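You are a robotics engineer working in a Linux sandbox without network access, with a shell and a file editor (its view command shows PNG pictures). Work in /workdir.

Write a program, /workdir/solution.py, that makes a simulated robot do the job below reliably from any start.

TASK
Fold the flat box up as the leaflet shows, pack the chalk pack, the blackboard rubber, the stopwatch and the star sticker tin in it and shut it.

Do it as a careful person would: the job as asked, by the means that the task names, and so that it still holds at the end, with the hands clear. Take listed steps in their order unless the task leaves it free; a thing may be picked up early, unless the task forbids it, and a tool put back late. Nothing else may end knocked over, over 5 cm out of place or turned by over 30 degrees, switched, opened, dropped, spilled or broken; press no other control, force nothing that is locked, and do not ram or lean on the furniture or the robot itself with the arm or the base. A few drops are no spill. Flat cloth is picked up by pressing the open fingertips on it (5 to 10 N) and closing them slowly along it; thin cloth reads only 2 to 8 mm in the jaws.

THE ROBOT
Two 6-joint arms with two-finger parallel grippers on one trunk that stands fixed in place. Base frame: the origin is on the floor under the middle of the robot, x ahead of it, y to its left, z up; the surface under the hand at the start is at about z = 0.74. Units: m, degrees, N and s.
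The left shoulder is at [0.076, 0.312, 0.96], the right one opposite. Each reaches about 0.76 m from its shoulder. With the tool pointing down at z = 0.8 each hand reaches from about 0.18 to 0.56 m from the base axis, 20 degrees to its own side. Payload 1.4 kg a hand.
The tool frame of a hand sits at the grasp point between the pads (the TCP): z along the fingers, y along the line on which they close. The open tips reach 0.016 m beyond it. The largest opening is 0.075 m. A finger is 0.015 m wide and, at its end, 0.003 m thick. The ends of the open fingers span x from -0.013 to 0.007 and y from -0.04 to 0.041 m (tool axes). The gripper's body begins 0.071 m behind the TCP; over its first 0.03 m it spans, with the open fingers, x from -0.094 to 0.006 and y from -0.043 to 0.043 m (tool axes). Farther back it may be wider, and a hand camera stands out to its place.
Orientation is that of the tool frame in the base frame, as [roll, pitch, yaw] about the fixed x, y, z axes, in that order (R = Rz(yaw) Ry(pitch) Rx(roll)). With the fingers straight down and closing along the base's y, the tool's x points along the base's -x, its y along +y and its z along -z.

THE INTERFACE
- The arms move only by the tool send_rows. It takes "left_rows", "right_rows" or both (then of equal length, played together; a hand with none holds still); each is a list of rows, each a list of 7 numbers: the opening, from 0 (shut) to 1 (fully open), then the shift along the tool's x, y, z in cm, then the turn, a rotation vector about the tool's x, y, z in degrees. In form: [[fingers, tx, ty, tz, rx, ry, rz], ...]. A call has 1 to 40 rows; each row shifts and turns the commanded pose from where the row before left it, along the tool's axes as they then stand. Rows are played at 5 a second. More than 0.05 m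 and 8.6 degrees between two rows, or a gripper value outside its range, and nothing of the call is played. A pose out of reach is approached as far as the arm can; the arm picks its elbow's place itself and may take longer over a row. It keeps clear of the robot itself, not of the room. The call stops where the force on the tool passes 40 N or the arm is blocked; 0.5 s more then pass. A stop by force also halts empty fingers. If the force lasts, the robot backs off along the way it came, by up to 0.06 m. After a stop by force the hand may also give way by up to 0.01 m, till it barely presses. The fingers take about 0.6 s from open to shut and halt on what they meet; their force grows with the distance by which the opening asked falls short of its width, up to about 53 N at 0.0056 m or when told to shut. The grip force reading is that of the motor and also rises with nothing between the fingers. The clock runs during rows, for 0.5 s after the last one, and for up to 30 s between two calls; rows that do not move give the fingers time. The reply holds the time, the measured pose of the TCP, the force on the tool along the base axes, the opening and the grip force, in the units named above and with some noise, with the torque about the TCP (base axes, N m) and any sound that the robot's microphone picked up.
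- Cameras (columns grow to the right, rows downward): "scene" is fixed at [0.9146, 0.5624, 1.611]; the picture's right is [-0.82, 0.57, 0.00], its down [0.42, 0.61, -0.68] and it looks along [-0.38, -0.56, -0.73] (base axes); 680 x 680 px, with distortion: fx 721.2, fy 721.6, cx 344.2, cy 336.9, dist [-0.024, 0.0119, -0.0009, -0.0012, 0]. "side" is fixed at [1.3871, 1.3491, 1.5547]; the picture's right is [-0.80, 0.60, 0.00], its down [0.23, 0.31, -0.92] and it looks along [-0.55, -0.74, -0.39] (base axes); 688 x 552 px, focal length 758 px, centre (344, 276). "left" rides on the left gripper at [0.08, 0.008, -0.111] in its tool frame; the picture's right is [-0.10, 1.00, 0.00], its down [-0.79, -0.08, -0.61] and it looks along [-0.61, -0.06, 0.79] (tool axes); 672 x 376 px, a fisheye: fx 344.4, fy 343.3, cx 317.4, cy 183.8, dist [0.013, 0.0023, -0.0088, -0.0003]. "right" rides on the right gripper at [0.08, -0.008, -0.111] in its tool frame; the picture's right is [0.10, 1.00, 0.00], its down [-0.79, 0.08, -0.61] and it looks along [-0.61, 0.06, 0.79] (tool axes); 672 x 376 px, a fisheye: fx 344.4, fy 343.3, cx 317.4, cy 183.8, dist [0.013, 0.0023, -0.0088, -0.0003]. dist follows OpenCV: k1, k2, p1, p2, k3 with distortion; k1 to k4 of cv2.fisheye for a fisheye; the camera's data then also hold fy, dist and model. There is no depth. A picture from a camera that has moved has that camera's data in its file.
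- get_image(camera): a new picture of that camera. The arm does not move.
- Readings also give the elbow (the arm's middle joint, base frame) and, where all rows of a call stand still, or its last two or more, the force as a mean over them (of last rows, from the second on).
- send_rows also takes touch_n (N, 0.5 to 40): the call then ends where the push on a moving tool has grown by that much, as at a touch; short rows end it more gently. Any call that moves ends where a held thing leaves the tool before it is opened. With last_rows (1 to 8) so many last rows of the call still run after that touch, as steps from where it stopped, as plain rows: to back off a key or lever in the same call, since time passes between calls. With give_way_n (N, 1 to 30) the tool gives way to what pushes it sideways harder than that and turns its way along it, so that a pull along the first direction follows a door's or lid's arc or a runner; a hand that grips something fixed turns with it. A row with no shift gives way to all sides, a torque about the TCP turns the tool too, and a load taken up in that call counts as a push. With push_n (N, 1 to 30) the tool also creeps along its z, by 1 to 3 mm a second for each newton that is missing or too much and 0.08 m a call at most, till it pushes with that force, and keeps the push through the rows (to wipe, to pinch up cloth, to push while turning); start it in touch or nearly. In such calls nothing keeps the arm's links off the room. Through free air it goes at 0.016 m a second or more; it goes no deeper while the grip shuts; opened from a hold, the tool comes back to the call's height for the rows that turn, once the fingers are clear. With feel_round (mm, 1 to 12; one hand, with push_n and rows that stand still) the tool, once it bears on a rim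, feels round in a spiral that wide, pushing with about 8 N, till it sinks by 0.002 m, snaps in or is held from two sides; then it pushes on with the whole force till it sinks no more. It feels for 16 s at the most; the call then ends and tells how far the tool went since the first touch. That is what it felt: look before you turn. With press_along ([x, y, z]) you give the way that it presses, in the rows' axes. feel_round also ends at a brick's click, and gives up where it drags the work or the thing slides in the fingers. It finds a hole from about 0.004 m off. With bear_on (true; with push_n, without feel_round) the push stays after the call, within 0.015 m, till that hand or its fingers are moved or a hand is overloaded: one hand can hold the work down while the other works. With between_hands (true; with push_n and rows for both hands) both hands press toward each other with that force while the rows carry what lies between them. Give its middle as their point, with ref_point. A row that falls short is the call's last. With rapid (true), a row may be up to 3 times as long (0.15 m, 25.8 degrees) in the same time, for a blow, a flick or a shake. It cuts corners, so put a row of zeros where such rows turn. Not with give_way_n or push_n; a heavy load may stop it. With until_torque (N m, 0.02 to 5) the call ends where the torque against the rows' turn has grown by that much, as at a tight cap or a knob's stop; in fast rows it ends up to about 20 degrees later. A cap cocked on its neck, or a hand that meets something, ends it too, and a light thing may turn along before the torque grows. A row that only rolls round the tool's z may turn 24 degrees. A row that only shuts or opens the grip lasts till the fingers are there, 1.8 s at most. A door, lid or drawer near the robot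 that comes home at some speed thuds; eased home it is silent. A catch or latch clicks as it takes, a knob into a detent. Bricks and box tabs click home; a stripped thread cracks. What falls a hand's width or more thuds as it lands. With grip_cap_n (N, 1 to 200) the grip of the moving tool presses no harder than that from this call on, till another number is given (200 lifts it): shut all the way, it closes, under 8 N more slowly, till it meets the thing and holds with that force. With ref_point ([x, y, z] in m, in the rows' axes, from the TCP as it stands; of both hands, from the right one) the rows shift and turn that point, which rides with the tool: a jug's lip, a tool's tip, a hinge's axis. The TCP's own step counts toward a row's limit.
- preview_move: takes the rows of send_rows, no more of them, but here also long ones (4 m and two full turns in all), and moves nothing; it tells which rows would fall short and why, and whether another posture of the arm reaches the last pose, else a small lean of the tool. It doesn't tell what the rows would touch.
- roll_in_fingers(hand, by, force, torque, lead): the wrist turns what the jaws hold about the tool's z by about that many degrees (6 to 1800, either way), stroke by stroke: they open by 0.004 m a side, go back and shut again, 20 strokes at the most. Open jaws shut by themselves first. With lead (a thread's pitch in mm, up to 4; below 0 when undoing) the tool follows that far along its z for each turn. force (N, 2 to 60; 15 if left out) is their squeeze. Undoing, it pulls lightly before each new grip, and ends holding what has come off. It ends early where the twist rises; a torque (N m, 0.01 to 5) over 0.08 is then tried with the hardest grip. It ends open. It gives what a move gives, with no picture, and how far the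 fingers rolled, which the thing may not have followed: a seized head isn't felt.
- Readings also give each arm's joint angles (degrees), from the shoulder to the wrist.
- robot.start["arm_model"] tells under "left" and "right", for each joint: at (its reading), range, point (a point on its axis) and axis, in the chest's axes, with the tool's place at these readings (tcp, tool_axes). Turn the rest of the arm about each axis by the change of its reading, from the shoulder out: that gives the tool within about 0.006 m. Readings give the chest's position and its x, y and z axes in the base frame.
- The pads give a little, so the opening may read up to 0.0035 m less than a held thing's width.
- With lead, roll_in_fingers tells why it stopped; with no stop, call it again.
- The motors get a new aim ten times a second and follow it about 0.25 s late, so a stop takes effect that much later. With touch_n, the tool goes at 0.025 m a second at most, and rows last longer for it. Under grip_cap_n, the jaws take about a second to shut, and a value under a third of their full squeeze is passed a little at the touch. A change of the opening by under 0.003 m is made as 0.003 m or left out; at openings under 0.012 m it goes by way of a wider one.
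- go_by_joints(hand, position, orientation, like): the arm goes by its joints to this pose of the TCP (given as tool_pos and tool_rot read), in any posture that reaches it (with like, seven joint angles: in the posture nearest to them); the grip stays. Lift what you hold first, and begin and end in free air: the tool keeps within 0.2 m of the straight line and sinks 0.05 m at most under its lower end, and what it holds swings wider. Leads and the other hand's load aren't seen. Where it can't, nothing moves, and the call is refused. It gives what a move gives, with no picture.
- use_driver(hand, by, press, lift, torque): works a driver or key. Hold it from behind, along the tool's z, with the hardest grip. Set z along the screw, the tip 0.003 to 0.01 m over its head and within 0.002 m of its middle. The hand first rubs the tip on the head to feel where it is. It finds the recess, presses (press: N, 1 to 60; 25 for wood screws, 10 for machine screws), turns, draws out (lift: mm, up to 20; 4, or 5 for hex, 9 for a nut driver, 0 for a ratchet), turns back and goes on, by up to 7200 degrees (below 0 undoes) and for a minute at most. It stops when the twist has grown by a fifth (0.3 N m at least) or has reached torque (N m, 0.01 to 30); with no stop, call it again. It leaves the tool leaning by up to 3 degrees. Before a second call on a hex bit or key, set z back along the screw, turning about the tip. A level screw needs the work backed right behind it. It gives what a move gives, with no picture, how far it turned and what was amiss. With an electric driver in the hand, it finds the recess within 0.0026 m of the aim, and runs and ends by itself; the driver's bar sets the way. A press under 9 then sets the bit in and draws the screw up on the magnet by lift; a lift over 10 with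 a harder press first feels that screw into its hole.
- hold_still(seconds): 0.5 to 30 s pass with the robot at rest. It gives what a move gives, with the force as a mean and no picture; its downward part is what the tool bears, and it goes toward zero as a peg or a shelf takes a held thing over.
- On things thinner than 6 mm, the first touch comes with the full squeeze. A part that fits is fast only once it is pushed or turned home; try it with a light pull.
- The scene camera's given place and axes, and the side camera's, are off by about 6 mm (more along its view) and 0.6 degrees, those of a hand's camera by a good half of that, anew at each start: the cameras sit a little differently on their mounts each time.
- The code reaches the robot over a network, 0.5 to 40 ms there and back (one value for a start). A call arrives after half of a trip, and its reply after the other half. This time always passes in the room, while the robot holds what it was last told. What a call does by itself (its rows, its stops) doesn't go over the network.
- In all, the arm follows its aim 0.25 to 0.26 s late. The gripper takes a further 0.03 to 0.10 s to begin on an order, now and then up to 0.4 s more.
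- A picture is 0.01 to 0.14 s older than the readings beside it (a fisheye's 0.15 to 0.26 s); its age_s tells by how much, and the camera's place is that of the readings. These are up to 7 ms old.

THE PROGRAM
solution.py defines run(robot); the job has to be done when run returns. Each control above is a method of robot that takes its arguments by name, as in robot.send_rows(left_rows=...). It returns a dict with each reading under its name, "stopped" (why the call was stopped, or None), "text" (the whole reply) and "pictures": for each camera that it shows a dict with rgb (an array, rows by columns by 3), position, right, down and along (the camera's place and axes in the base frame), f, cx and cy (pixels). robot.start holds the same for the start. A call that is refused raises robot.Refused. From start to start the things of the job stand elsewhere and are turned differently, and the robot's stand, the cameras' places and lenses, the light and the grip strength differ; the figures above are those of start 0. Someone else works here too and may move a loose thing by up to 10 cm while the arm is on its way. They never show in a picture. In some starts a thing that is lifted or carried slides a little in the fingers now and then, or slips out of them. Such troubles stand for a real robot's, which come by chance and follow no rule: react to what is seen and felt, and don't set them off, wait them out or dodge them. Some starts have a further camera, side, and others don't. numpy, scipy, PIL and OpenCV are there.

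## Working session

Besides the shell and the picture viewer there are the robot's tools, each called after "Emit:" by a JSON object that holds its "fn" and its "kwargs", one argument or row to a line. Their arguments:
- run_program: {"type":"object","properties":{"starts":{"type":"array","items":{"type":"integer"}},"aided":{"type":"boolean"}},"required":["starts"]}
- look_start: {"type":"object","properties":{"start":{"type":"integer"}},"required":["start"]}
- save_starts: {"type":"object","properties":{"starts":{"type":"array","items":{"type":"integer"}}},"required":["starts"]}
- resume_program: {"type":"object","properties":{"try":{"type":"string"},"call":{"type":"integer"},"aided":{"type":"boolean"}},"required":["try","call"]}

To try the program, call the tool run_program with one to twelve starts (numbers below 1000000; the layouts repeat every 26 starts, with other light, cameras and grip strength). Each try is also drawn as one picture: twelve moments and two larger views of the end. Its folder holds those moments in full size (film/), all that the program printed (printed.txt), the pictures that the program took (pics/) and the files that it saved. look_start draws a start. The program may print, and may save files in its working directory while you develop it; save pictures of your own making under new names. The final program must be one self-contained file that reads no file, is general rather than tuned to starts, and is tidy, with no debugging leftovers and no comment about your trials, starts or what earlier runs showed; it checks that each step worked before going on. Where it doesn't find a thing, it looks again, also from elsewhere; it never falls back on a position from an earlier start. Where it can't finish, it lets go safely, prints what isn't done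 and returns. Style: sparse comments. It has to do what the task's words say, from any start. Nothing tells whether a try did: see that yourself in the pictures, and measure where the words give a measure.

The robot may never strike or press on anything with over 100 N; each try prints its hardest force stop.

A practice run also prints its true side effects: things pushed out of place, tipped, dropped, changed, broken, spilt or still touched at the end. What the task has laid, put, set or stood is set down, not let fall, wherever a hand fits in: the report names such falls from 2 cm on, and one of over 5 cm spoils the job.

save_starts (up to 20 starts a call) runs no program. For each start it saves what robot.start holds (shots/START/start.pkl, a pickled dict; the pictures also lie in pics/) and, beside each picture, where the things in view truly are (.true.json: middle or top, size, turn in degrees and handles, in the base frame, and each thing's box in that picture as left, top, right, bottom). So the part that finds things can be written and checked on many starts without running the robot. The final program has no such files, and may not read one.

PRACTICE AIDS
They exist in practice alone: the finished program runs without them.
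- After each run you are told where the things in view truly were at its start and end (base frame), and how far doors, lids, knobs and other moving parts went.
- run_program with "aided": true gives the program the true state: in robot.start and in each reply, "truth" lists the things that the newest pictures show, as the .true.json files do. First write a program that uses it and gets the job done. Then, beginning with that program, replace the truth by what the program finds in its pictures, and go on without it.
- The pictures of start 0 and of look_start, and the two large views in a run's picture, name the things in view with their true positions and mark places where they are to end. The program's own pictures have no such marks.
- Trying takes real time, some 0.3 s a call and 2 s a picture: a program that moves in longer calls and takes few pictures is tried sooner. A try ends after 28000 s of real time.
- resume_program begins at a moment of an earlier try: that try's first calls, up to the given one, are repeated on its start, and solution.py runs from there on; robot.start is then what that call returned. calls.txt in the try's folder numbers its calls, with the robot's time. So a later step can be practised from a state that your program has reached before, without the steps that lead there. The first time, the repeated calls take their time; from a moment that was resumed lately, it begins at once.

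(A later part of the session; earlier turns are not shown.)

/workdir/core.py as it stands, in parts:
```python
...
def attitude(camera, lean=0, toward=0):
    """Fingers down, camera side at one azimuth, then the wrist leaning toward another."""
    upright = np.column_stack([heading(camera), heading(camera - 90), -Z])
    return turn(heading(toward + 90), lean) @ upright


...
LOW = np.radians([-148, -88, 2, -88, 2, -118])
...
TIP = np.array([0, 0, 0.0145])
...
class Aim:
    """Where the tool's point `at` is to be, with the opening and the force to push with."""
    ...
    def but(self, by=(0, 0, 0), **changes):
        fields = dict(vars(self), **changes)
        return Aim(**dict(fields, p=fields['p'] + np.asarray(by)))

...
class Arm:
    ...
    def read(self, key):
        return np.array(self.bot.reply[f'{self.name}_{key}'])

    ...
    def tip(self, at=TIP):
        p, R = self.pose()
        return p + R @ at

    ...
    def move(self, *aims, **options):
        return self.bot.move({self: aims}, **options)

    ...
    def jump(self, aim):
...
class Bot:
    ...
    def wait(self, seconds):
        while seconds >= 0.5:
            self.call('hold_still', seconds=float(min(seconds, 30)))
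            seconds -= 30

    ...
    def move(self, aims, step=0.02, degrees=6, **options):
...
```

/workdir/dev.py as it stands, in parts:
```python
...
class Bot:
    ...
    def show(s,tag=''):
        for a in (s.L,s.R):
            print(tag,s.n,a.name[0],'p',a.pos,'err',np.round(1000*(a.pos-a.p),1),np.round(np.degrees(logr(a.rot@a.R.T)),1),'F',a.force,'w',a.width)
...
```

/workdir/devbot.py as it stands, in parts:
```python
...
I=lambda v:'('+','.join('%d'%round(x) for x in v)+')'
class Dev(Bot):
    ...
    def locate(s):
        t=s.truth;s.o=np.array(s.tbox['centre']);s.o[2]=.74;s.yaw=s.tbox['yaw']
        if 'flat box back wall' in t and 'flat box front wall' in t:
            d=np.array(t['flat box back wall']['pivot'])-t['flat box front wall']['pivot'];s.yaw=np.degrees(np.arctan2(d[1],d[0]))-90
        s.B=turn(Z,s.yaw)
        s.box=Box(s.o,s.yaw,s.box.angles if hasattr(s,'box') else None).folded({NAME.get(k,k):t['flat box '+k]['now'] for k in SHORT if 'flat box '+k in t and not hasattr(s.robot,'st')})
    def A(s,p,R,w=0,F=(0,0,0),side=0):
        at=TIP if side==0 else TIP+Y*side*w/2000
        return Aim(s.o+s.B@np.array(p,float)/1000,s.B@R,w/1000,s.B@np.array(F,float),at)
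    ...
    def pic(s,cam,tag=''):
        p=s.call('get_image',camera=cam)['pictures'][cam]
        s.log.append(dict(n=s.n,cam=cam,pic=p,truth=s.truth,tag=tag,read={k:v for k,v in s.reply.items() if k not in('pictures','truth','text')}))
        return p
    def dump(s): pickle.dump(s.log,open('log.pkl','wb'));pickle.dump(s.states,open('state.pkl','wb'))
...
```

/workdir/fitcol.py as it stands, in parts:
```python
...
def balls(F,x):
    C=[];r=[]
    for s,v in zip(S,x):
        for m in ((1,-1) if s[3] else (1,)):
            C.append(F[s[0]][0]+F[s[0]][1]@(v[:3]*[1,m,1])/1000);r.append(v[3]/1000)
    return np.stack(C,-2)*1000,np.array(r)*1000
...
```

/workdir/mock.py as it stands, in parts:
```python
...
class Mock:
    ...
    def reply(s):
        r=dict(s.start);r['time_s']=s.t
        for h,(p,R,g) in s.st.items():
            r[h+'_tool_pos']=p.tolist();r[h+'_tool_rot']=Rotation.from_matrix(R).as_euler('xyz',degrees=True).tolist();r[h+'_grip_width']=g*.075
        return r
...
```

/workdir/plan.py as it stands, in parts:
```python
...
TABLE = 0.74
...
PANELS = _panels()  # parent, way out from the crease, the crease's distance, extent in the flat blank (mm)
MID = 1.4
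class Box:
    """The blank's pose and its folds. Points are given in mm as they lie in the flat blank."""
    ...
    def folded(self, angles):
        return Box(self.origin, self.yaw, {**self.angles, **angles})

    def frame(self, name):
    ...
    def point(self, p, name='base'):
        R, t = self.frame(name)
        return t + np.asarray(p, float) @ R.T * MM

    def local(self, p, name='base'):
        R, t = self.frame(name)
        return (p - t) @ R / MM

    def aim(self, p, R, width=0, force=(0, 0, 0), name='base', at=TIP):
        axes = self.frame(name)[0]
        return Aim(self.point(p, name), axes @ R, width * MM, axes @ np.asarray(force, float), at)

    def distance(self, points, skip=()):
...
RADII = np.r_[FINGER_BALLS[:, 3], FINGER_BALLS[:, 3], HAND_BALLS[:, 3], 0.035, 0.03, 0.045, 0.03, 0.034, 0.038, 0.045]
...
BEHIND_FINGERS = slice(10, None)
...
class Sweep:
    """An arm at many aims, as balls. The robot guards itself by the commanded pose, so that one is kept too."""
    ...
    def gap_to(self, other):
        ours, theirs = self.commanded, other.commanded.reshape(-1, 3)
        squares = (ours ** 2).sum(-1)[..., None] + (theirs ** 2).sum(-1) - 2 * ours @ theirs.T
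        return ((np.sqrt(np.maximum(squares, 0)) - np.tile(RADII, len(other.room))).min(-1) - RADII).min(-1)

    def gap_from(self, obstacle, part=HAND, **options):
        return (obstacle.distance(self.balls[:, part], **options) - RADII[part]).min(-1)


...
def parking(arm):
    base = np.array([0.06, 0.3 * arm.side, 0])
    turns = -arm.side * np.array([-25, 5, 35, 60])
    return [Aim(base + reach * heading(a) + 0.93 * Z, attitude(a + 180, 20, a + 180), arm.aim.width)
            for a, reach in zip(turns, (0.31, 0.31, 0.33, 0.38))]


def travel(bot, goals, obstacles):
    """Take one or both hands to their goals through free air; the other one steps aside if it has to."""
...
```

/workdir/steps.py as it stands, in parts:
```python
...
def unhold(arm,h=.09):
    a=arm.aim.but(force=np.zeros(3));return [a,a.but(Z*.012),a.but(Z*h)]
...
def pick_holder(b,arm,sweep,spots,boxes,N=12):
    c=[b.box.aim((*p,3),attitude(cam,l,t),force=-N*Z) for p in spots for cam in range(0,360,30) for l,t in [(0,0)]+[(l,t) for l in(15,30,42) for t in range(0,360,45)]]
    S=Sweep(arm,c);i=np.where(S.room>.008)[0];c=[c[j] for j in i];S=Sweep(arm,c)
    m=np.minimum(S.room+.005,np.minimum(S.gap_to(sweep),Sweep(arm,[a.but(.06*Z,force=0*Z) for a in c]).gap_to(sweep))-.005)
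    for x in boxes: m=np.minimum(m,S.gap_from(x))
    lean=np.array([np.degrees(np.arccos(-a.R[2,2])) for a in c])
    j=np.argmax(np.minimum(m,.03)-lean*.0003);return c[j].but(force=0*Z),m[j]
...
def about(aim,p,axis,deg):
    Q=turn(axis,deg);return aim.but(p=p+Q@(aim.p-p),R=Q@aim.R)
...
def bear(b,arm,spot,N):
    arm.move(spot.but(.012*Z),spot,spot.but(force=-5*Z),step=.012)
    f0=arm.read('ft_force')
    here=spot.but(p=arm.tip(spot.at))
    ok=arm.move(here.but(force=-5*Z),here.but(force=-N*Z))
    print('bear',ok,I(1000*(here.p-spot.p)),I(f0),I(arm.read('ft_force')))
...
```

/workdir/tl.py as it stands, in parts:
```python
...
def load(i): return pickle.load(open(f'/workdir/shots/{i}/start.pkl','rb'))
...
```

Emit:
{"fn": "resume_program", "kwargs": {
  "try": "035_start14",
  "call": 292,
  "aided": true
}}

```text
start 14: the program ran to its end; ended at 727 s after 27 calls; force stops 0; side effects: desk box is still touched; desk box front is still touched; desk box inner is still touched; picture: runs/036_start14/film.png
truly, at the start (base frame, m): flat box middle [0.364, -0.112, 0.741], turned -132.0 degrees; chalk pack middle [0.488, 0.113, 0.754], turned 51.0 degrees; flat box inside top [0.366, -0.113, 0.743], turned -132.0 degrees; blackboard rubber middle [0.558, 0.051, 0.754], turned 44.0 degrees; stopwatch middle [0.563, 0.197, 0.753], turned 58.0 degrees; star sticker tin middle [0.633, 0.132, 0.753], turned 33.0 degrees; flat box front wall middle [0.282, -0.038, 0.741], turned to -0.0 degrees (shut 90.0, open 0.0); flat box right side middle [0.28, -0.206, 0.741], turned to 0.0 degrees (shut 90.0, open 0.0); flat box wall top middle [0.261, -0.019, 0.741], turned to -0.0 degrees (shut 90.0, open 0.0); flat box left front ear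 middle [0.365, 0.057, 0.741], turned to -0.0 degrees (shut 90.0, open 0.0); flat box right front ear middle [0.196, -0.131, 0.741], turned to -0.0 degrees (shut 90.0, open 0.0); flat box inner wall middle [0.241, -0.001, 0.741], turned to -0.0 degrees (shut 90.0, open 0.0); flat box back wall middle [0.447, -0.187, 0.741], turned to -0.0 degrees (shut 90.0, open 0.0); flat box left side middle [0.449, -0.018, 0.741], turned to 0.0 degrees (shut 90.0, open 0.0); flat box right back ear middle [0.362, -0.28, 0.741], turned to 0.0 degrees (shut 90.0, open 0.0); desk things tray middle [0.558, 0.119, 0.746], turned 48.0 degrees
truly, at the end (base frame, m): flat box middle [0.379, -0.152, 0.742], turned -137.0 degrees; chalk pack middle [0.488, 0.113, 0.754], turned 51.0 degrees; flat box inside top [0.38, -0.153, 0.743], turned -137.0 degrees; blackboard rubber middle [0.558, 0.051, 0.754], turned 44.0 degrees; stopwatch middle [0.563, 0.197, 0.753], turned 58.0 degrees; star sticker tin middle [0.633, 0.132, 0.753], turned 33.0 degrees; flat box front wall middle [0.32, -0.088, 0.766], turned to 89.6 degrees (shut 90.0, open 0.0); flat box inner wall middle [0.325, -0.093, 0.768], turned to 99.5 degrees (shut 90.0, open 0.0); flat box left front ear middle [0.376, -0.041, 0.766], turned to 89.6 degrees (shut 90.0, open 0.0); flat box wall top middle [0.323, -0.091, 0.791], turned to 81.0 degrees (shut 90.0, open 0.0); flat box right side middle [0.305, -0.221, 0.766], turned to 90.0 degrees (shut 90.0, open 0.0); flat box right back ear middle [0.388, -0.274, 0.766], turned to 64.6 degrees (shut 90.0, open 0.0); flat box right front ear middle [0.27, -0.14, 0.766], turned to 89.6 degrees (shut 90.0, open 0.0); flat box left side middle [0.454, -0.083, 0.766], turned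 to 89.9 degrees (shut 90.0, open 0.0); flat box back wall middle [0.455, -0.233, 0.742], turned to -0.0 degrees (shut 90.0, open 0.0); flat box left back ear middle [0.494, -0.166, 0.766], turned to 80.0 degrees (shut 90.0, open 0.0)
truly, parts that move: flat box front wall turns from 90 (shut) to 0 (open) degrees: -0 at the start, -2.5 to 91.8 on the way, 89.6 at the end; flat box right side turns from 90 (shut) to 0 (open) degrees: 0 at the start, 0 to 91.4 on the way, 90 at the end; flat box wall top turns from 90 (shut) to 0 (open) degrees: -0 at the start, -0.1 to 97.2 on the way, 81 at the end; flat box left front ear turns from 90 (shut) to 0 (open) degrees: -0 at the start, -27.7 to 133.4 on the way, 89.6 at the end; flat box right front ear turns from 90 (shut) to 0 (open) degrees: -0 at the start, -13.3 to 133.4 on the way, 89.6 at the end; flat box inner wall turns from 90 (shut) to 0 (open) degrees: -0 at the start, -0 to 100.3 on the way, 99.5 at the end; flat box back wall turns from 90 (shut) to 0 (open) degrees: -0 at the start, -7.4 to 2.8 on the way, -0 at the end; flat box left side turns from 90 (shut) to 0 (open) degrees: 0 at the start, 0 to 147.5 on the way, 89.9 at the end
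a #294 t713 box(0,0,1) 0 t0 Ls=90 Rs=90 LF=90 RF=90 LB=80 RB=65 F=89 T=97 I=61 |l (-28,-65,10) e(2,-3,-10) F(-1,-4,3) w31
low #302 t716 box(0,0,1) 0 t0 Ls=90 Rs=90 LF=90 RF=90 LB=80 RB=65 F=89 T=97 I=61 |l (-29,-62,2) e(1,-2,-4) F(0,7,3) w31
24 #306 t718 box(0,-1,1) 0 t0 Ls=90 Rs=90 LF=90 RF=90 LB=80 RB=65 F=89 T=95 I=65 |l (-29,-90,2) e(1,-1,-4) F(0,7,0) w25
    [] grip 10.4
  stopped 308 stopped in row 1 (left hand): the held thing left the tool; the commanded pose is now the measured one
18 #309 t720 box(0,0,1) 0 t0 Ls=90 Rs=90 LF=90 RF=90 LB=80 RB=65 F=90 T=79 I=100 |l (-30,-86,3) e(0,0,0) F(0,0,0) w18
    [] grip 0.1
12 #312 t722 box(0,-1,1) 0 t0 Ls=90 Rs=90 LF=90 RF=90 LB=80 RB=65 F=90 T=80 I=99 |l (-31,-90,3) e(-1,-1,-3) F(1,6,-2) w12
    [] grip 0.0
0 #315 t725 box(0,-4,2) 0 t0 Ls=90 Rs=90 LF=90 RF=90 LB=80 RB=65 F=90 T=81 I=100 |l (-30,-87,4) e(0,2,-2) F(0,6,0) w8
    [] grip 58.6
0 #318 t726 box(0,-4,2) 0 t0 Ls=90 Rs=90 LF=90 RF=90 LB=80 RB=65 F=90 T=81 I=100 |l (-30,-87,4) e(0,2,-2) F(0,6,0) w8
    [] grip 58.2
```

```bash
cd /workdir
cat > scan1.py <<'E'
exec(open('core.py').read()+open('plan.py').read())
class B: pass
def arm(side):
    a=Arm.__new__(Arm);a.side=side;a.errors=np.zeros(18);a.name='LR'[side<0];return a
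L,R=arm(1),arm(-1)
def grip(k,p,e,t,flip):
    out=PANELS[k][1];z=-(out*np.sin(np.radians(t))+e*np.cos(np.radians(t)));y=flip*Z
    return np.array([*p,MID]),np.column_stack([np.cross(y,z),y,z])
base={'left side':90,'right side':90,'front':90,'top':90,'inner':90,**{k:85 for k in PANELS if 'ear' in k}}
def best(A,box,k,states,cands):
    out=[]
    for c in cands:
        p,Rg=grip(k,*c);aims=[Box(box.origin+Z*dz,box.yaw,{**box.angles,**s}).aim(p,Rg,0,name=k) for s,dz in states]
        out.append((Sweep(A,aims).room.min(),c[2:]))
    m=max(out,key=lambda x:x[0]);return f'{m[0]*1000:4.0f} t{m[1][0]:3d}{"+" if m[1][1]>0 else "-"}'
for yaw in(-150,-135,-120,-105,-90):
  for x,y in((.32,-.1),(.32,-.18),(.38,-.1),(.38,-.18)):
    box=Box((x,y,TABLE),yaw).folded(base);up=box.folded({'back':50,'lid':38})
    s=f'{yaw} {x} {y} hold {Sweep(L,[box.aim((0,-83,z),attitude(c)) for z in(25,95) for c in(0,180)]).room.reshape(2,2).min(0).max()*1000:3.0f}'
    s+=' lift '+best(R,box,'right wing',[({},.07),({'back':25},.04),({'back':50},0),({'back':90},0),({'back':90,'lid':35},0),({'back':90,'lid':70},0)],[((112,230),Y,t,f) for t in(30,45,60,75,90,105,120,135) for f in(1,-1)])
    for k,sx in(('right wing',1),('left wing',-1)):
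        for top in(130,150):
            s+=f' {k[0]}w{top} '+best(R,up,k,[({k:a},0) for a in np.linspace(0,top,6)],[((sx*116,255),Y,t,f) for t in((0,15,30,45,60,75,90) if top<140 else(45,60,75,90)) for f in(1,-1)])
    s+=' tuck '+best(R,up,'tuck',[({'tuck':a,'back':50-a*.25,'lid':38-a*.1},0) for a in np.linspace(0,145,6)],[((40,316),X,t,f) for t in(30,45,60,75,90,105,120) for f in(1,-1)])
    print(s)
E
python scan1.py
```

```text
-150 0.32 -0.1 hold  37 lift -228 t120- rw130   29 t  0+ rw150  -64 t 60- lw130  -35 t  0+ lw150 -290 t 45- tuck  -66 t 75+
-150 0.32 -0.18 hold  37 lift -244 t 30+ rw130   54 t  0+ rw150  -44 t 45+ lw130  -59 t  0+ lw150 -209 t 45- tuck  -56 t 90+
-150 0.38 -0.1 hold  54 lift -126 t 75+ rw130   30 t  0+ rw150  -62 t 45+ lw130  -95 t  0- lw150 -494 t 45- tuck  -37 t 75+
-150 0.38 -0.18 hold  30 lift -177 t 90- rw130   50 t  0+ rw150  -40 t 45+ lw130  -75 t  0- lw150 -413 t 45- tuck  -28 t 90+
-135 0.32 -0.1 hold  35 lift -221 t105- rw130   52 t  0+ rw150  -43 t 45+ lw130  -73 t  0+ lw150 -357 t 45- tuck  -36 t 90+
-135 0.32 -0.18 hold  28 lift -242 t 45+ rw130   55 t 15+ rw150  -16 t 45+ lw130  -56 t  0- lw150 -243 t 45- tuck  -30 t105+
-135 0.38 -0.1 hold  55 lift -146 t 90- rw130   44 t  0+ rw150  -36 t 45+ lw130 -135 t  0- lw150 -558 t 45- tuck  -11 t 90+
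-135 0.38 -0.18 hold  33 lift -124 t 90- rw130   50 t 15+ rw150  -11 t 45+ lw130  -73 t  0- lw150 -443 t 45- tuck  -16 t 90+
-120 0.32 -0.1 hold   3 lift -131 t 90- rw130   51 t 15+ rw150  -15 t 45+ lw130  -56 t  0- lw150 -391 t 45- tuck  -23 t 90+
-120 0.32 -0.18 hold  -0 lift -242 t 45- rw130   59 t 15+ rw150   11 t 45+ lw130  -36 t  0- lw150 -244 t 45- tuck  -18 t 30-
-120 0.38 -0.1 hold  48 lift -124 t 90- rw130   45 t 30+ rw150   -8 t 45+ lw130 -193 t  0- lw150 -581 t 45- tuck  -14 t 75+
-120 0.38 -0.18 hold   4 lift -242 t 60- rw130   62 t 30+ rw150   20 t 45+ lw130 -108 t  0- lw150 -434 t 45- tuck    5 t 30-
-105 0.32 -0.1 hold   6 lift -242 t 60- rw130   61 t 30+ rw150   17 t 45+ lw130  -64 t  0- lw150 -387 t 45- tuck   -3 t 30-
-105 0.32 -0.18 hold -45 lift -241 t 90+ rw130   50 t 30+ rw150   26 t 45+ lw130  -16 t  0- lw150 -213 t 45- tuck    4 t 30-
-105 0.38 -0.1 hold  38 lift -235 t135- rw130   57 t 30+ rw150   13 t 45+ lw130 -225 t  0- lw150 -560 t 45- tuck   22 t 30-
-105 0.38 -0.18 hold -32 lift -221 t135- rw130   40 t 30+ rw150   39 t 45+ lw130 -118 t  0- lw150 -386 t 45- tuck   28 t 30-
-90 0.32 -0.1 hold  21 lift -241 t 75- rw130   45 t 30+ rw150   43 t 45+ lw130  -77 t  0- lw150 -346 t 45- tuck   20 t 30-
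-90 0.32 -0.18 hold -80 lift -238 t135- rw130   36 t 15+ rw150   16 t 45+ lw130    3 t  0- lw150 -151 t 45- tuck   12 t 30-
-90 0.38 -0.1 hold  23 lift -218 t135- rw130   26 t 30+ rw150   26 t 45+ lw130 -230 t  0- lw150 -497 t 45- tuck   38 t 30-
-90 0.38 -0.18 hold -67 lift -221 t135- rw130   17 t 15+ rw150   -3 t 45+ lw130  -94 t 15- lw150 -301 t 45- tuck    3 t 45-
```

```bash
cd /workdir && cat > scan2.py <<'E'
exec(open('scan1.py').read().split('def best')[0])
def score(A,box,k,states,p,e,t,flip):
    pp,Rg=grip(k,p,e,t,flip);bs=[box.folded(s) for s in states];aims=[b.aim(pp,Rg,0.,name=k) for b in bs]
    S=Sweep(A,aims);m=S.room.min()
    if m<0: return m
    idx=[2,3,4,7,8,9]+list(range(10,25))
    return min(m,min((b.distance(S.balls[i,idx],skip=(k,))-RADII[idx]).min() for i,b in enumerate(bs))+.004)
def top(A,box,k,cands,lids):
    res=(0,'')
    for c in cands:
      for l0,l1 in lids:
        for T in range(max(res[0]+10,70),161,10):
            st=[{k:a,'back':50+(l-88)*.6,'lid':38+(l-88)*.4} for a,l in zip(np.linspace(0,T,5),np.linspace(l0,l1,5))]
            if score(A,box,k,st,*c)<.004: break
            res=(T,f't{c[2]}{"+" if c[3]>0 else "-"}/{l1}')
    return f'{res[0]:3d} {res[1]:10s}'
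for x,y in((.34,-.12),(.38,-.16)):
  for yaw in(-195,-180,-165,-150,-135,-120,-105,-90,-75):
    box=Box((x,y,TABLE),yaw).folded(base);s=f'{yaw} {x} {y}'
    for A in(R,L):
        s+=' |'+A.name
        for k,sx in(('right wing',1),('left wing',-1)):
            s+=f' {k[0]}w '+top(A,box,k,[((sx*119,260 if t<50 else 240),Y,t,f) for t in(0,20,40,55,70,90) for f in(1,-1)],[(88,88),(88,60),(88,115)])
        if A is R: s+=' tuck '+top(A,box,'tuck',[((0,318),X,t,f) for t in(30,45,60,75,90,105,120,135,150) for f in(1,-1)],[(88,88),(88,50),(88,25)])
    print(s)
E
time python scan2.py
```

```text
-195 0.34 -0.12 |R rw 140 t20-/88    lw 120 t0+/88     tuck 130 t90+/25    |L rw 130 t55+/88    lw   0           
-180 0.34 -0.12 |R rw   0            lw 120 t0+/88     tuck 140 t75+/25    |L rw   0            lw   0           
-165 0.34 -0.12 |R rw   0            lw 120 t0+/88     tuck 150 t75+/25    |L rw   0            lw   0           
-150 0.34 -0.12 |R rw 120 t40+/60    lw   0            tuck 150 t90+/25    |L rw   0            lw   0           
-135 0.34 -0.12 |R rw 120 t40+/88    lw   0            tuck 140 t60+/25    |L rw   0            lw   0           
-120 0.34 -0.12 |R rw 130 t55+/60    lw   0            tuck 140 t45+/25    |L rw   0            lw   0           
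-105 0.34 -0.12 |R rw 140 t70+/60    lw   0            tuck 150 t75+/25    |L rw   0            lw 130 t55-/88   
-90 0.34 -0.12 |R rw 130 t55+/88    lw   0            tuck 150 t45+/25    |L rw   0            lw 120 t40-/88   
-75 0.34 -0.12 |R rw   0            lw   0            tuck 130 t60-/50    |L rw   0            lw 110 t40-/88   
-195 0.38 -0.16 |R rw   0            lw 120 t0+/88     tuck 140 t75+/25    |L rw 130 t55+/115   lw   0           
-180 0.38 -0.16 |R rw   0            lw   0            tuck 150 t75+/25    |L rw   0            lw   0           
-165 0.38 -0.16 |R rw 120 t40+/60    lw   0            tuck 150 t75+/25    |L rw   0            lw   0           
-150 0.38 -0.16 |R rw 120 t40+/88    lw   0            tuck 150 t75+/25    |L rw   0            lw   0           
-135 0.38 -0.16 |R rw 130 t55+/60    lw   0            tuck 150 t75+/25    |L rw   0            lw   0           
-120 0.38 -0.16 |R rw 130 t55+/88    lw   0            tuck 150 t75+/25    |L rw   0            lw   0           
-105 0.38 -0.16 |R rw 140 t70+/60    lw   0            tuck 150 t45+/25    |L rw   0            lw 110 t90-/60   
-90 0.38 -0.16 |R rw 120 t40+/88    lw   0            tuck 150 t45+/25    |L rw   0            lw 120 t40-/115  
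-75 0.38 -0.16 |R rw   0            lw   0            tuck   0            |L rw   0            lw 110 t40-/115  
real	0m6.062s
user	0m6.119s
sys	0m0.066s
```

```bash
cd /workdir
cat >> steps.py <<'E'
def snd(b): return [l for l in b.reply['text'].split('\n') if 'click' in l or 'sound' in l or 'heard' in l]
def moved(aim,old,new):
    Q=new.R@old.R.T;return aim.but(p=new.origin+Q@(aim.p-old.origin),R=Q@aim.R)
def raise_back(b,top=65):
    L,R=b.left,b.right;box=b.box;g=L.aim.but(force=0*Z)
    up=about(g,box.point((0,-86.5,0)),box.R@X,8).but(.03*Z);best=[]
    angles=[(a,0) for a in(10,25,40,55,70,85)]+[(90,a) for a in np.linspace(10,top,5)]
    for cam in(0,90,180,270):
      for y in(200,230):
        R0=attitude(cam,45,0)
        def at(a,l,F=0):
            f=box.folded({'back':a,'lid':l});t=a+l
            return Aim(f.point((np.interp(t,[10,80],[120,105]),y,np.interp(t,[10,80],[-12,-5])),'lid'),box.R@R0,0,F*f.frame('lid')[0]@Z)
        under=box.aim((120,y,7),R0);path=[under]+[at(a,l,np.interp(a+l,[20,80,110],[1.5,2,3])) for a,l in angles]
        S=Sweep(R,path);m=min(S.room.min(),S.gap_to(Sweep(L,[g,up])).min()-.01)
        m=min(m,min((box.folded({'back':a,'lid':l}).distance(S.balls[i+1,10:])-RADII[10:]).min() for i,(a,l) in enumerate(angles))+.005)
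        best.append((m,path,at,(cam,y)))
    m,path,at,info=max(best,key=lambda x:x[0]);print(info,round(m*1000))
    out=path[0].but(box.R@X*.04);travel(b,{R:out.but(.07*Z)},[box]);R.move(out)
    L.move(up);b.st('lifted',L);R.move(path[0]);L.move(g,g.but(force=-12*Z));b.st('set',L,R)
    R.move(*path[1:7]);b.st('back',R);R.move(*path[7:]);b.wait(5);b.st('lid',L,R)
    R.move(at(90,top/2,1.5),at(70,top/2,1),at(50,top/2),at(40,top/2-5),at(40,top/2-5).but(box.R@X*.05+.04*Z));b.st('off',L,R)
def carry(b,arm,origin,yaw):
    g=arm.aim.but(force=0*Z);old=b.box
    boxes=[Box(old.origin+(np.array(origin)-old.origin)*t,old.yaw+(yaw-old.yaw)*t,old.angles) for t in np.linspace(0,1,6)]
    arm.move(g,*[moved(g,old,x).but(.004*Z) for x in boxes],moved(g,old,boxes[-1]).but(force=-8*Z));b.locate();b.st('carried',arm)
def face_grip(k,p,e,t,flip):
    out=PANELS[k][1];z=-(out*np.sin(np.radians(t))+e*np.cos(np.radians(t)));y=flip*Z
    return np.array([*p,MID]),np.column_stack([np.cross(y,z),y,z])
BODY=[2,3,4,7,8,9]+list(range(10,25))
def lid_plan(b,P,k,T,cands,lids):
    best=[];a0=b.box.angles
    for c in cands:
      for dl in lids:
        pp,Rg=face_grip(k,*c)
        def state(a,dl=dl): return b.box.folded({k:a,'back':a0['back']+dl*.6*a/T,'lid':a0['lid']+dl*.4*a/T})
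        def f(a,w=0,pp=pp,Rg=Rg,state=state): return state(a).aim(pp,Rg,w,name=k)
        A=np.linspace(0,T,6);pre=f(0,60);pre=pre.but(-.04*pre.R[:,2]);S=Sweep(P,[f(a) for a in A]+[pre])
        m=min(S.room.min(),min((state(a).distance(S.balls[i,BODY],skip=(k,))-RADII[BODY]).min() for i,a in enumerate(A))+.004)
        best.append((min(m,.02)-abs(dl)*5e-5,f,pre,S,(c[0],c[2:],dl,round(m*1000))))
    return max(best,key=lambda x:x[0])
def fold_lid_flap(b,P,k,tops,wait=20):
    sx=-1 if 'left' in k else 1;H=b.left if P is b.right else b.right
    c=[((x,316),X,t,f) for x in(-20,20) for t in(45,60,75,90,105) for f in(1,-1)] if k=='tuck' else[((sx*116,y),Y,t,f) for y in(235,255) for t in(40,50,60,70,90) for f in(1,-1)]
    for T in tops:
        m,f,pre,S,info=lid_plan(b,P,k,T,c,(-30,-45,-60) if k=='tuck' else(0,-25))
        if m>.003: break
    h,mh=pick_holder(b,H,S,[(x,y) for x in(-60,0,60) for y in(-50,-10,30)],[b.box]);print(k,T,info,I(b.box.local(h.p)),round(mh*1000))
    travel(b,{P:pre,H:h.but(.07*Z)},[b.box]);bear(b,H,h,12)
    P.move(f(0,60),step=.012);P.move(*[f(0,w) for w in(45,30,15,0,0,0)]);b.st('grip',P)
    P.move(*[f(a) for a in np.linspace(0,T,16)]);b.st('top',P,H);b.wait(wait);r=T*.57
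    e=f(r,40);e.p=b.box.folded({k:r}).aim(*[b.box.local(f(0).p,k),np.eye(3)],name=k).p;e.R=b.box.folded({k:r}).frame(k)[0]@b.box.frame(k)[0].T@f(0).R
    P.move(*[f(a) for a in np.linspace(T,r,5)],e.but(width=0),*[e.but(width=w) for w in(.01,.025,.04,.04)],e.but(-.04*e.R[:,2]))
    H.move(*unhold(H));b.box=b.box.folded({k:r});b.locate();b.st('off')
E
cat > e9.py <<'E'
def run(robot):
    b=Dev(robot,14,318,'036_start14');L,R=b.left,b.right;A=b.A
    try:
        b.box=b.box.folded({'left side':90,'right side':90,'front':90,'top':81,'inner':99,**{k:80 for k in PANELS if 'ear' in k}})
        if hasattr(robot,'st'): L.aim=b.box.aim((-30,-84,4),attitude(0));R.aim=parking(R)[1]
        else: R.move(*unhold(R))
        L.aim=L.aim.but(p=L.tip(),at=TIP);b.st('start',L,R)
        raise_back(b);b.box=b.box.folded({'back':50,'lid':35})
        carry(b,L,(.34,-.12,.74),-102)
        g=L.aim.but(force=0*Z);L.move(g,*[g.but(width=w) for w in(.015,.025,.03,.03)],g.but(.08*Z,width=.03));b.locate();b.st('free');b.pic('scene')
    finally: b.dump()
E
cat core.py plan.py devbot.py steps.py e9.py > solution.py; python mock.py 14 .379 -.152 -137 | cut -c1-150
```

```text
start; (270, 200) -9
lifted; set; back; lid; off;   REACH left row 17 / 20 [0.129 0.137 0.955] [ 58. -31. 133.  76.  92. 135.] -17.0
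carried;   REACH left row 0 / 10 [0.13  0.14  0.945] [ 58. -31. 135.  75.  92. 135.] -17.0
free; MOCK END 28.400000000000002
```

```bash
cd /workdir && python - <<'E'
s=open('/workdir/steps.py').read()
s=s.replace("best.append((m,path,at,(cam,y)))","best.append((m,path,at,(cam,y,tw,ln,I(1000*np.array([S.room.min(),S.gap_to(Sweep(L,[g,up])).min()])))))")
s=s.replace("""      for y in(200,230):
        R0=attitude(cam,45,0)""","""      for y,tw,ln in[(y,tw,ln) for y in(200,240) for tw in(0,25) for ln in(35,45)]:
        R0=attitude(cam+tw,ln,tw)""").replace("def at(a,l,F=0):","def at(a,l,F=0,R0=R0,y=y):")
open('/workdir/steps.py','w').write(s)
E
cat > e9.py <<'E'
def run(robot):
    b=Dev(robot,14,318,'036_start14');L,R=b.left,b.right;A=b.A
    try:
        b.box=b.box.folded({'left side':90,'right side':90,'front':90,'top':81,'inner':99,**{k:80 for k in PANELS if 'ear' in k}})
        if hasattr(robot,'st'): L.jump(b.box.aim((-30,-84,4),attitude(0)));R.jump(parking(R)[1])
        else: R.move(*unhold(R))
        g=L.aim.but(p=L.tip(),at=TIP);L.move(*[g.but(width=w) for w in(.015,.025,.03,.03)],g.but(.08*Z,width=.03));b.locate();b.st('start',L,R)
        g=b.box.aim((-20,-83,22),attitude(180),40);travel(b,{L:g.but(.06*Z)},[b.box]);L.move(g,*[g.but(width=w) for w in(.03,.02,.01,0,0,0)])
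        raise_back(b);b.box=b.box.folded({'back':50,'lid':35})
        carry(b,L,(.34,-.12,.74),-102)
        g=L.aim.but(force=0*Z);L.move(g,*[g.but(width=w) for w in(.015,.025,.03,.03)],g.but(.08*Z,width=.03));b.locate();b.st('free');b.pic('scene')
    finally: b.dump()
E
cat core.py plan.py devbot.py steps.py e9.py > solution.py; python mock.py 14 .379 -.152 -137 | cut -c1-150
```

```text
start; (270, 240, 25, 45, '(17,42)') 17
lifted; set; back; lid; off; carried; free; MOCK END 38.3
```

Emit:
{"fn": "resume_program", "kwargs": {
  "try": "036_start14",
  "call": 318,
  "aided": true
}}

```text
start 14: the program ran to its end; ended at 769 s after 30 calls; force stops 0; side effects: none; picture: runs/037_start14/film.png
truly, at the start (base frame, m): flat box middle [0.364, -0.112, 0.741], turned -132.0 degrees; chalk pack middle [0.488, 0.113, 0.754], turned 51.0 degrees; flat box inside top [0.366, -0.113, 0.743], turned -132.0 degrees; blackboard rubber middle [0.558, 0.051, 0.754], turned 44.0 degrees; stopwatch middle [0.563, 0.197, 0.753], turned 58.0 degrees; star sticker tin middle [0.633, 0.132, 0.753], turned 33.0 degrees; flat box front wall middle [0.282, -0.038, 0.741], turned to -0.0 degrees (shut 90.0, open 0.0); flat box right side middle [0.28, -0.206, 0.741], turned to 0.0 degrees (shut 90.0, open 0.0); flat box wall top middle [0.261, -0.019, 0.741], turned to -0.0 degrees (shut 90.0, open 0.0); flat box left front ear middle [0.365, 0.057, 0.741], turned to -0.0 degrees (shut 90.0, open 0.0); flat box right front ear middle [0.196, -0.131, 0.741], turned to -0.0 degrees (shut 90.0, open 0.0); flat box inner wall middle [0.241, -0.001, 0.741], turned to -0.0 degrees (shut 90.0, open 0.0); flat box back wall middle [0.447, -0.187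, 0.741], turned to -0.0 degrees (shut 90.0, open 0.0); flat box left side middle [0.449, -0.018, 0.741], turned to 0.0 degrees (shut 90.0, open 0.0); flat box right back ear middle [0.362, -0.28, 0.741], turned to 0.0 degrees (shut 90.0, open 0.0); desk things tray middle [0.558, 0.119, 0.746], turned 48.0 degrees
truly, at the end (base frame, m): flat box middle [0.34, -0.12, 0.742], turned -102.0 degrees; chalk pack middle [0.488, 0.113, 0.754], turned 51.0 degrees; flat box inside top [0.342, -0.121, 0.743], turned -102.0 degrees; blackboard rubber middle [0.558, 0.051, 0.754], turned 44.0 degrees; stopwatch middle [0.563, 0.197, 0.753], turned 58.0 degrees; star sticker tin middle [0.633, 0.132, 0.753], turned 33.0 degrees; flat box wall top middle [0.258, -0.103, 0.791], turned to 81.9 degrees (shut 90.0, open 0.0); flat box inner wall middle [0.262, -0.103, 0.767], turned to 97.2 degrees (shut 90.0, open 0.0); flat box front wall middle [0.255, -0.102, 0.766], turned to 89.5 degrees (shut 90.0, open 0.0); flat box right front ear middle [0.243, -0.174, 0.767], turned to 89.6 degrees (shut 90.0, open 0.0); flat box left side middle [0.362, -0.021, 0.766], turned to 89.9 degrees (shut 90.0, open 0.0); flat box right side middle [0.318, -0.22, 0.766], turned to 88.9 degrees (shut 90.0, open 0.0); flat box left back ear middle [0.442, -0.067, 0.766], turned to 79.9 degrees (shut 90.0, open 0.0); flat box right lid wing middle [0.513, -0.277, 0.794], turned to 1.4 degrees (shut 90.0, open 0.0); flat box right back ear middle [0.416, -0.216, 0.766], turned to 65.3 degrees (shut 90.0, open 0.0); flat box back wall middle [0.449, -0.144, 0.742], turned to -0.0 degrees (shut 90.0, open 0.0)
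truly, parts that move: flat box front wall turns from 90 (shut) to 0 (open) degrees: -0 at the start, -0 to 90.5 on the way, 89.5 at the end; flat box right side turns from 90 (shut) to 0 (open) degrees: 0 at the start, 0 to 90 on the way, 88.9 at the end; flat box wall top turns from 90 (shut) to 0 (open) degrees: -0 at the start, -0 to 96.7 on the way, 81.9 at the end; flat box left front ear turns from 90 (shut) to 0 (open) degrees: -0 at the start, -0 to -0 on the way, -0 at the end; flat box right front ear turns from 90 (shut) to 0 (open) degrees: -0 at the start, -0 to 90 on the way, 89.6 at the end; flat box inner wall turns from 90 (shut) to 0 (open) degrees: -0 at the start, -0 to 100.3 on the way, 97.2 at the end; flat box back wall turns from 90 (shut) to 0 (open) degrees: -0 at the start, -0.9 to -0 on the way, -0 at the end; flat box left side turns from 90 (shut) to 0 (open) degrees: 0 at the start, 0 to 90 on the way, 89.9 at the end
start #322 t731 box(0,0,2) 0 t0 Ls=90 Rs=90 RF=90 LB=80 RB=65 F=90 T=81 I=98 |l (-31,-85,81) e(-1,-2,-2) F(1,-2,-3) w30 |r (89,84,186) e(0,1,-4) F(-1,-1,-2) w0
(270, 240, 25, 45, '(16,42)') 16
lifted #332 t745 box(-1,-9,36) 0 t6 Ls=90 Rs=90 RF=90 LB=80 F=90 T=82 I=99 |l (-21,-92,48) e(-1,-5,-5) F(2,9,-2) w9
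set #336 t748 box(-1,0,3) 1 t1 Ls=90 Rs=90 RF=90 RB=65 F=90 T=82 I=99 lid=11 Rw=3 |l (-20,-84,18) e(0,-1,-4) F(-1,-4,11) w9 |r (122,241,7) e(2,1,0) F(1,-5,1) w0
back #338 t751 box(-2,1,3) 1 t1 Ls=90 Rs=89 RF=90 RB=65 F=90 T=82 I=98 lid=98 Rw=2 |r (106,104,154) e(1,-2,0) F(0,6,0) w0
lid #341 t760 box(-2,1,2) 1 t0 Ls=90 Rs=89 RF=90 LB=80 RB=65 F=90 T=82 I=98 |l (-21,-83,18) e(-1,0,-4) F(-1,-4,12) w9 |r (111,-11,94) e(6,-6,-7) F(1,0,3) w0
off #343 t763 box(-2,1,2) 1 t0 Ls=90 Rs=89 RF=90 LB=80 RB=65 F=90 T=82 I=98 |l (-21,-83,18) e(-1,0,-4) F(-1,-4,12) w9 |r (157,172,165) e(-1,0,-1) F(-1,-2,-3) w0
carried #345 t767 box(0,0,2) 0 t0 Ls=90 Rs=89 RF=90 LB=80 RB=65 F=90 T=82 I=98 |l (-18,-84,19) e(1,-1,-3) F(1,1,8) w9
free #347 t769 box(0,0,2) 0 t0 Ls=90 Rs=89 RF=90 LB=80 RB=65 F=90 T=82 I=97
```

```bash
cd /workdir && cat > show.py <<'E'
import sys,pickle,glob,cv2,numpy as np
run=sorted(glob.glob('runs/*'))[-1] if len(sys.argv)<2 or sys.argv[1]=='-' else glob.glob(f'runs/{sys.argv[1]}*')[0]
fs=sorted(glob.glob(run+'/film/*.png'));idx=[int(a) for a in sys.argv[2:]] or range(len(fs))
ims=[]
for i in idx:
    im=cv2.imread(fs[i])[40:340,170:490].copy();cv2.putText(im,fs[i].split('/')[-1][:-4],(3,14),0,.45,(0,255,255),1);ims.append(im)
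n=3 if len(ims)>4 else 2
while len(ims)%n: ims.append(0*ims[0])
cv2.imwrite('v/a.png',np.vstack([np.hstack(ims[i:i+n]) for i in range(0,len(ims),n)]));print([f.split('/')[-1] for f in fs])
E
python show.py - 5 7 8 9 10 11; python - <<'E'
import pickle
l=pickle.load(open('/workdir/runs/037_start14/log.pkl','rb'))
for k,v in l[-1]['truth'].items():
    if 'now' in v: print(k,v['now'],v['shut_open'],v.get('handles'))
E
```

```text
['00_710s.png', '01_710s.png', '02_748s.png', '03_748s.png', '04_748s.png', '05_748s.png', '06_769s.png', '07_769s.png', '08_769s.png', '09_769s.png', '10_769s.png', '11_769s.png']
flat box wall top 81.9 [90.0, 0.0] None
flat box inner wall 97.2 [90.0, 0.0] [[0.263, -0.103, 0.751]]
flat box front wall 89.5 [90.0, 0.0] None
flat box right front ear 89.6 [90.0, 0.0] [[0.248, -0.151, 0.763]]
flat box left side 89.9 [90.0, 0.0] None
flat box right side 88.9 [90.0, 0.0] None
flat box left back ear 79.9 [90.0, 0.0] [[0.441, -0.088, 0.756]]
flat box right lid wing 1.4 [90.0, 0.0] [[0.518, -0.293, 0.801]]
flat box right back ear 65.3 [90.0, 0.0] [[0.429, -0.199, 0.763]]
flat box back wall -0.0 [90.0, 0.0] None
```

View /workdir/v/a.png

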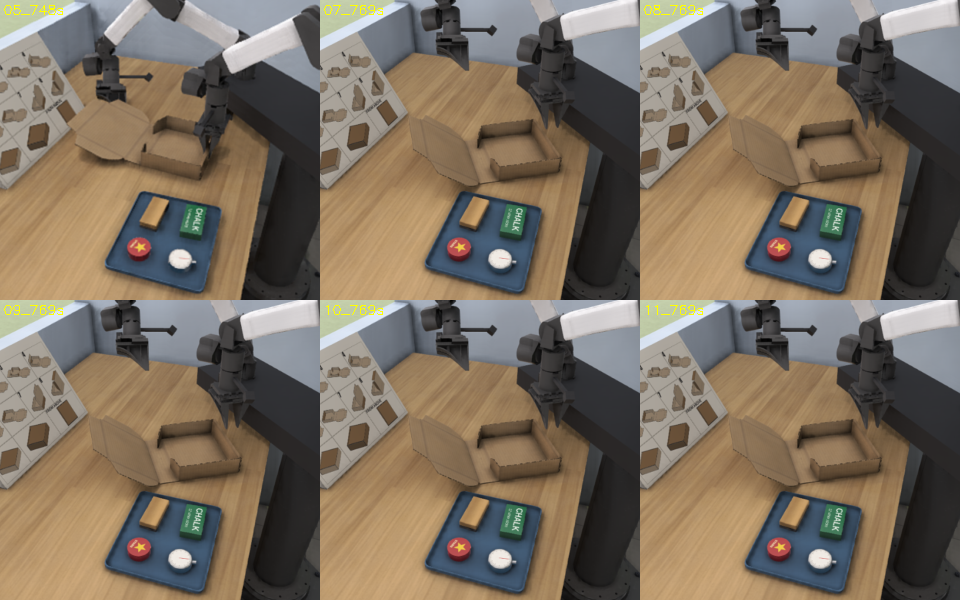

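```bash
cd /workdir
cat >> steps.py <<'E'
def crease_back(b,top=80):
    L,R=b.left,b.right;box=b.box;c=[];piv=box.point((0,86.5,MID));ax=-box.R@X
    for T in(top,top-10,top-20):
      for cam in(-90,90):
        for lean in(25,33,40,47):
            g=box.aim((101.5,66 if cam<0 else 70,22),attitude(cam,lean,-90));path=[about(g,piv,ax,a) for a in np.linspace(0,T,15)];pre=g.but(-.045*g.R[:,2],width=.035)
            S=Sweep(R,[pre]+path[::2]);m=min(S.room.min(),Sweep(R,[g]).gap_from(box,BEHIND_FINGERS)[0]+.003)
            c.append((min(m,.01)-(top-T)*.0005,g,pre,path,T,(cam,lean,T,round(m*1000))))
    m,g,pre,path,T,info=max(c,key=lambda x:x[0]);print(info)
    travel(b,{R:pre},[box]);R.move(g.but(width=.035),step=.012);R.move(*[g.but(width=w) for w in(.025,.012,0,0,0)]);b.st('grip',R)
    F=lambda a:np.interp(a,[0,15],[4,11])*(box.R@[0,.25*np.interp(a,[30,60],[1,0]),-1])
    P=[p.but(force=F(a)) for p,a in zip(path,np.linspace(0,T,15))]
    for i in(0,5,10): R.move(*P[i:i+5]);b.st('tip',R)
    b.wait(10);R.move(*[p.but(force=-4*Z) for p in path[::-1]],g);b.st('back',R)
    return g
E
cat > e9.py <<'E'
def run(robot):
    b=Dev(robot,14,322,'037_start14');L,R=b.left,b.right;A=b.A
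    try:
        b.box=b.box.folded({'left side':90,'right side':90,'front':90,'top':81,'inner':99,**{k:80 for k in PANELS if 'ear' in k}})
        if hasattr(robot,'st'): L.jump(b.box.aim((-30,-84,84),attitude(0)));R.jump(parking(R)[1])
        travel(b,{L:parking(L)[1]},[b.box])
        g=crease_back(b);b.pic('scene')
    finally: b.dump()
E
cat core.py plan.py devbot.py steps.py e9.py > solution.py; python mock.py 14 .379 -.152 -137 | cut -c1-150;python mock.py 14 .379 -.152 -150 | cut -c1-150
```

```text
(-90, 33, 70, 18)
grip; tip; tip; tip; back; MOCK END 26.799999999999997
(-90, 33, 80, 11)
grip; tip; tip; tip; back; MOCK END 27.200000000000003
```

Emit:
{"fn": "resume_program", "kwargs": {
  "try": "037_start14",
  "call": 322,
  "aided": true
}}

```text
start 14: the program ran to its end; ended at 761 s after 20 calls; force stops 0; side effects: desk box right side is still touched; picture: runs/038_start14/film.png
truly, at the start (base frame, m): flat box middle [0.364, -0.112, 0.741], turned -132.0 degrees; chalk pack middle [0.488, 0.113, 0.754], turned 51.0 degrees; flat box inside top [0.366, -0.113, 0.743], turned -132.0 degrees; blackboard rubber middle [0.558, 0.051, 0.754], turned 44.0 degrees; stopwatch middle [0.563, 0.197, 0.753], turned 58.0 degrees; star sticker tin middle [0.633, 0.132, 0.753], turned 33.0 degrees; flat box front wall middle [0.282, -0.038, 0.741], turned to -0.0 degrees (shut 90.0, open 0.0); flat box right side middle [0.28, -0.206, 0.741], turned to 0.0 degrees (shut 90.0, open 0.0); flat box wall top middle [0.261, -0.019, 0.741], turned to -0.0 degrees (shut 90.0, open 0.0); flat box left front ear middle [0.365, 0.057, 0.741], turned to -0.0 degrees (shut 90.0, open 0.0); flat box right front ear middle [0.196,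 -0.131, 0.741], turned to -0.0 degrees (shut 90.0, open 0.0); flat box inner wall middle [0.241, -0.001, 0.741], turned to -0.0 degrees (shut 90.0, open 0.0); flat box back wall middle [0.447, -0.187, 0.741], turned to -0.0 degrees (shut 90.0, open 0.0); flat box left side middle [0.449, -0.018, 0.741], turned to 0.0 degrees (shut 90.0, open 0.0); flat box right back ear middle [0.362, -0.28, 0.741], turned to 0.0 degrees (shut 90.0, open 0.0); desk things tray middle [0.558, 0.119, 0.746], turned 48.0 degrees
truly, at the end (base frame, m): flat box middle [0.377, -0.145, 0.743], turned -137.0 degrees; chalk pack middle [0.488, 0.113, 0.754], turned 51.0 degrees; flat box inside top [0.378, -0.146, 0.745], turned -137.0 degrees; blackboard rubber middle [0.558, 0.051, 0.754], turned 44.0 degrees; stopwatch middle [0.563, 0.197, 0.753], turned 58.0 degrees; star sticker tin middle [0.633, 0.132, 0.753], turned 33.0 degrees; flat box right back ear middle [0.385, -0.265, 0.77], turned to 68.7 degrees (shut 90.0, open 0.0); flat box right side middle [0.302, -0.214, 0.768], turned to 89.6 degrees (shut 90.0, open 0.0); flat box back wall middle [0.453, -0.227, 0.745], turned to -1.7 degrees (shut 90.0, open 0.0); flat box right lid wing middle [0.44, -0.384, 0.766], turned to 0.9 degrees (shut 90.0, open 0.0); flat box inner wall middle [0.323, -0.086, 0.768], turned to 99.3 degrees (shut 90.0, open 0.0); flat box wall top middle [0.32, -0.083, 0.791], turned to 79.7 degrees (shut 90.0, open 0.0); flat box front wall middle [0.318, -0.081, 0.766], turned to 89.5 degrees (shut 90.0, open 0.0); flat box left back ear middle [0.491, -0.159, 0.769], turned to 79.5 degrees (shut 90.0, open 0.0); flat box lid middle [0.523, -0.302, 0.765], turned to 15.5 degrees (shut 90.0,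 open 0.0); flat box left side middle [0.451, -0.076, 0.768], turned to 89.9 degrees (shut 90.0, open 0.0)
truly, parts that move: flat box front wall turns from 90 (shut) to 0 (open) degrees: -0 at the start, -0 to 89.9 on the way, 89.5 at the end; flat box right side turns from 90 (shut) to 0 (open) degrees: 0 at the start, 0 to 90.3 on the way, 89.6 at the end; flat box wall top turns from 90 (shut) to 0 (open) degrees: -0 at the start, -0 to 81 on the way, 79.7 at the end; flat box left front ear turns from 90 (shut) to 0 (open) degrees: -0 at the start, -0 to -0 on the way, -0 at the end; flat box right front ear turns from 90 (shut) to 0 (open) degrees: -0 at the start, -0 to 90.1 on the way, 89.6 at the end; flat box inner wall turns from 90 (shut) to 0 (open) degrees: -0 at the start, -0 to 99.5 on the way, 99.3 at the end; flat box back wall turns from 90 (shut) to 0 (open) degrees: -0 at the start, -1.7 to 11.9 on the way, -1.7 at the end; flat box left side turns from 90 (shut) to 0 (open) degrees: 0 at the start, 0 to 89.9 on the way, 89.9 at the end
(-90, 33, 70, 18)
grip #332 t742 box(1,0,2) 0 t0 Rs=90 RF=90 LB=80 RB=65 F=90 T=81 I=98 |r (105,66,19) e(3,0,-3) F(1,-1,2) w2
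tip #334 t743 box(-8,21,31) -1 t16 Rs=88 RF=90 LB=80 RB=65 F=90 T=81 I=98 B=9 lid=7 |r (98,89,29) e(-4,15,1) F(3,-5,10) w2
tip #336 t745 box(-8,27,50) -1 t25 Rs=88 RF=90 LB=80 RB=66 F=90 T=81 I=98 B=10 lid=15 |r (98,94,37) e(-3,7,7) F(1,-4,14) w2
tip #338 t746 box(-7,58,99) -1 t49 Rs=88 RF=90 LB=80 RB=66 F=90 T=81 I=98 B=10 lid=39 |r (99,115,56) e(-3,16,28) F(2,1,22) w2
back #341 t761 box(-3,-5,3) 0 t1 Rs=90 RF=90 LB=80 RB=69 F=90 T=80 I=99 B=-2 lid=16 |r (99,60,22) e(-2,-6,0) F(-3,3,-1) w2
```

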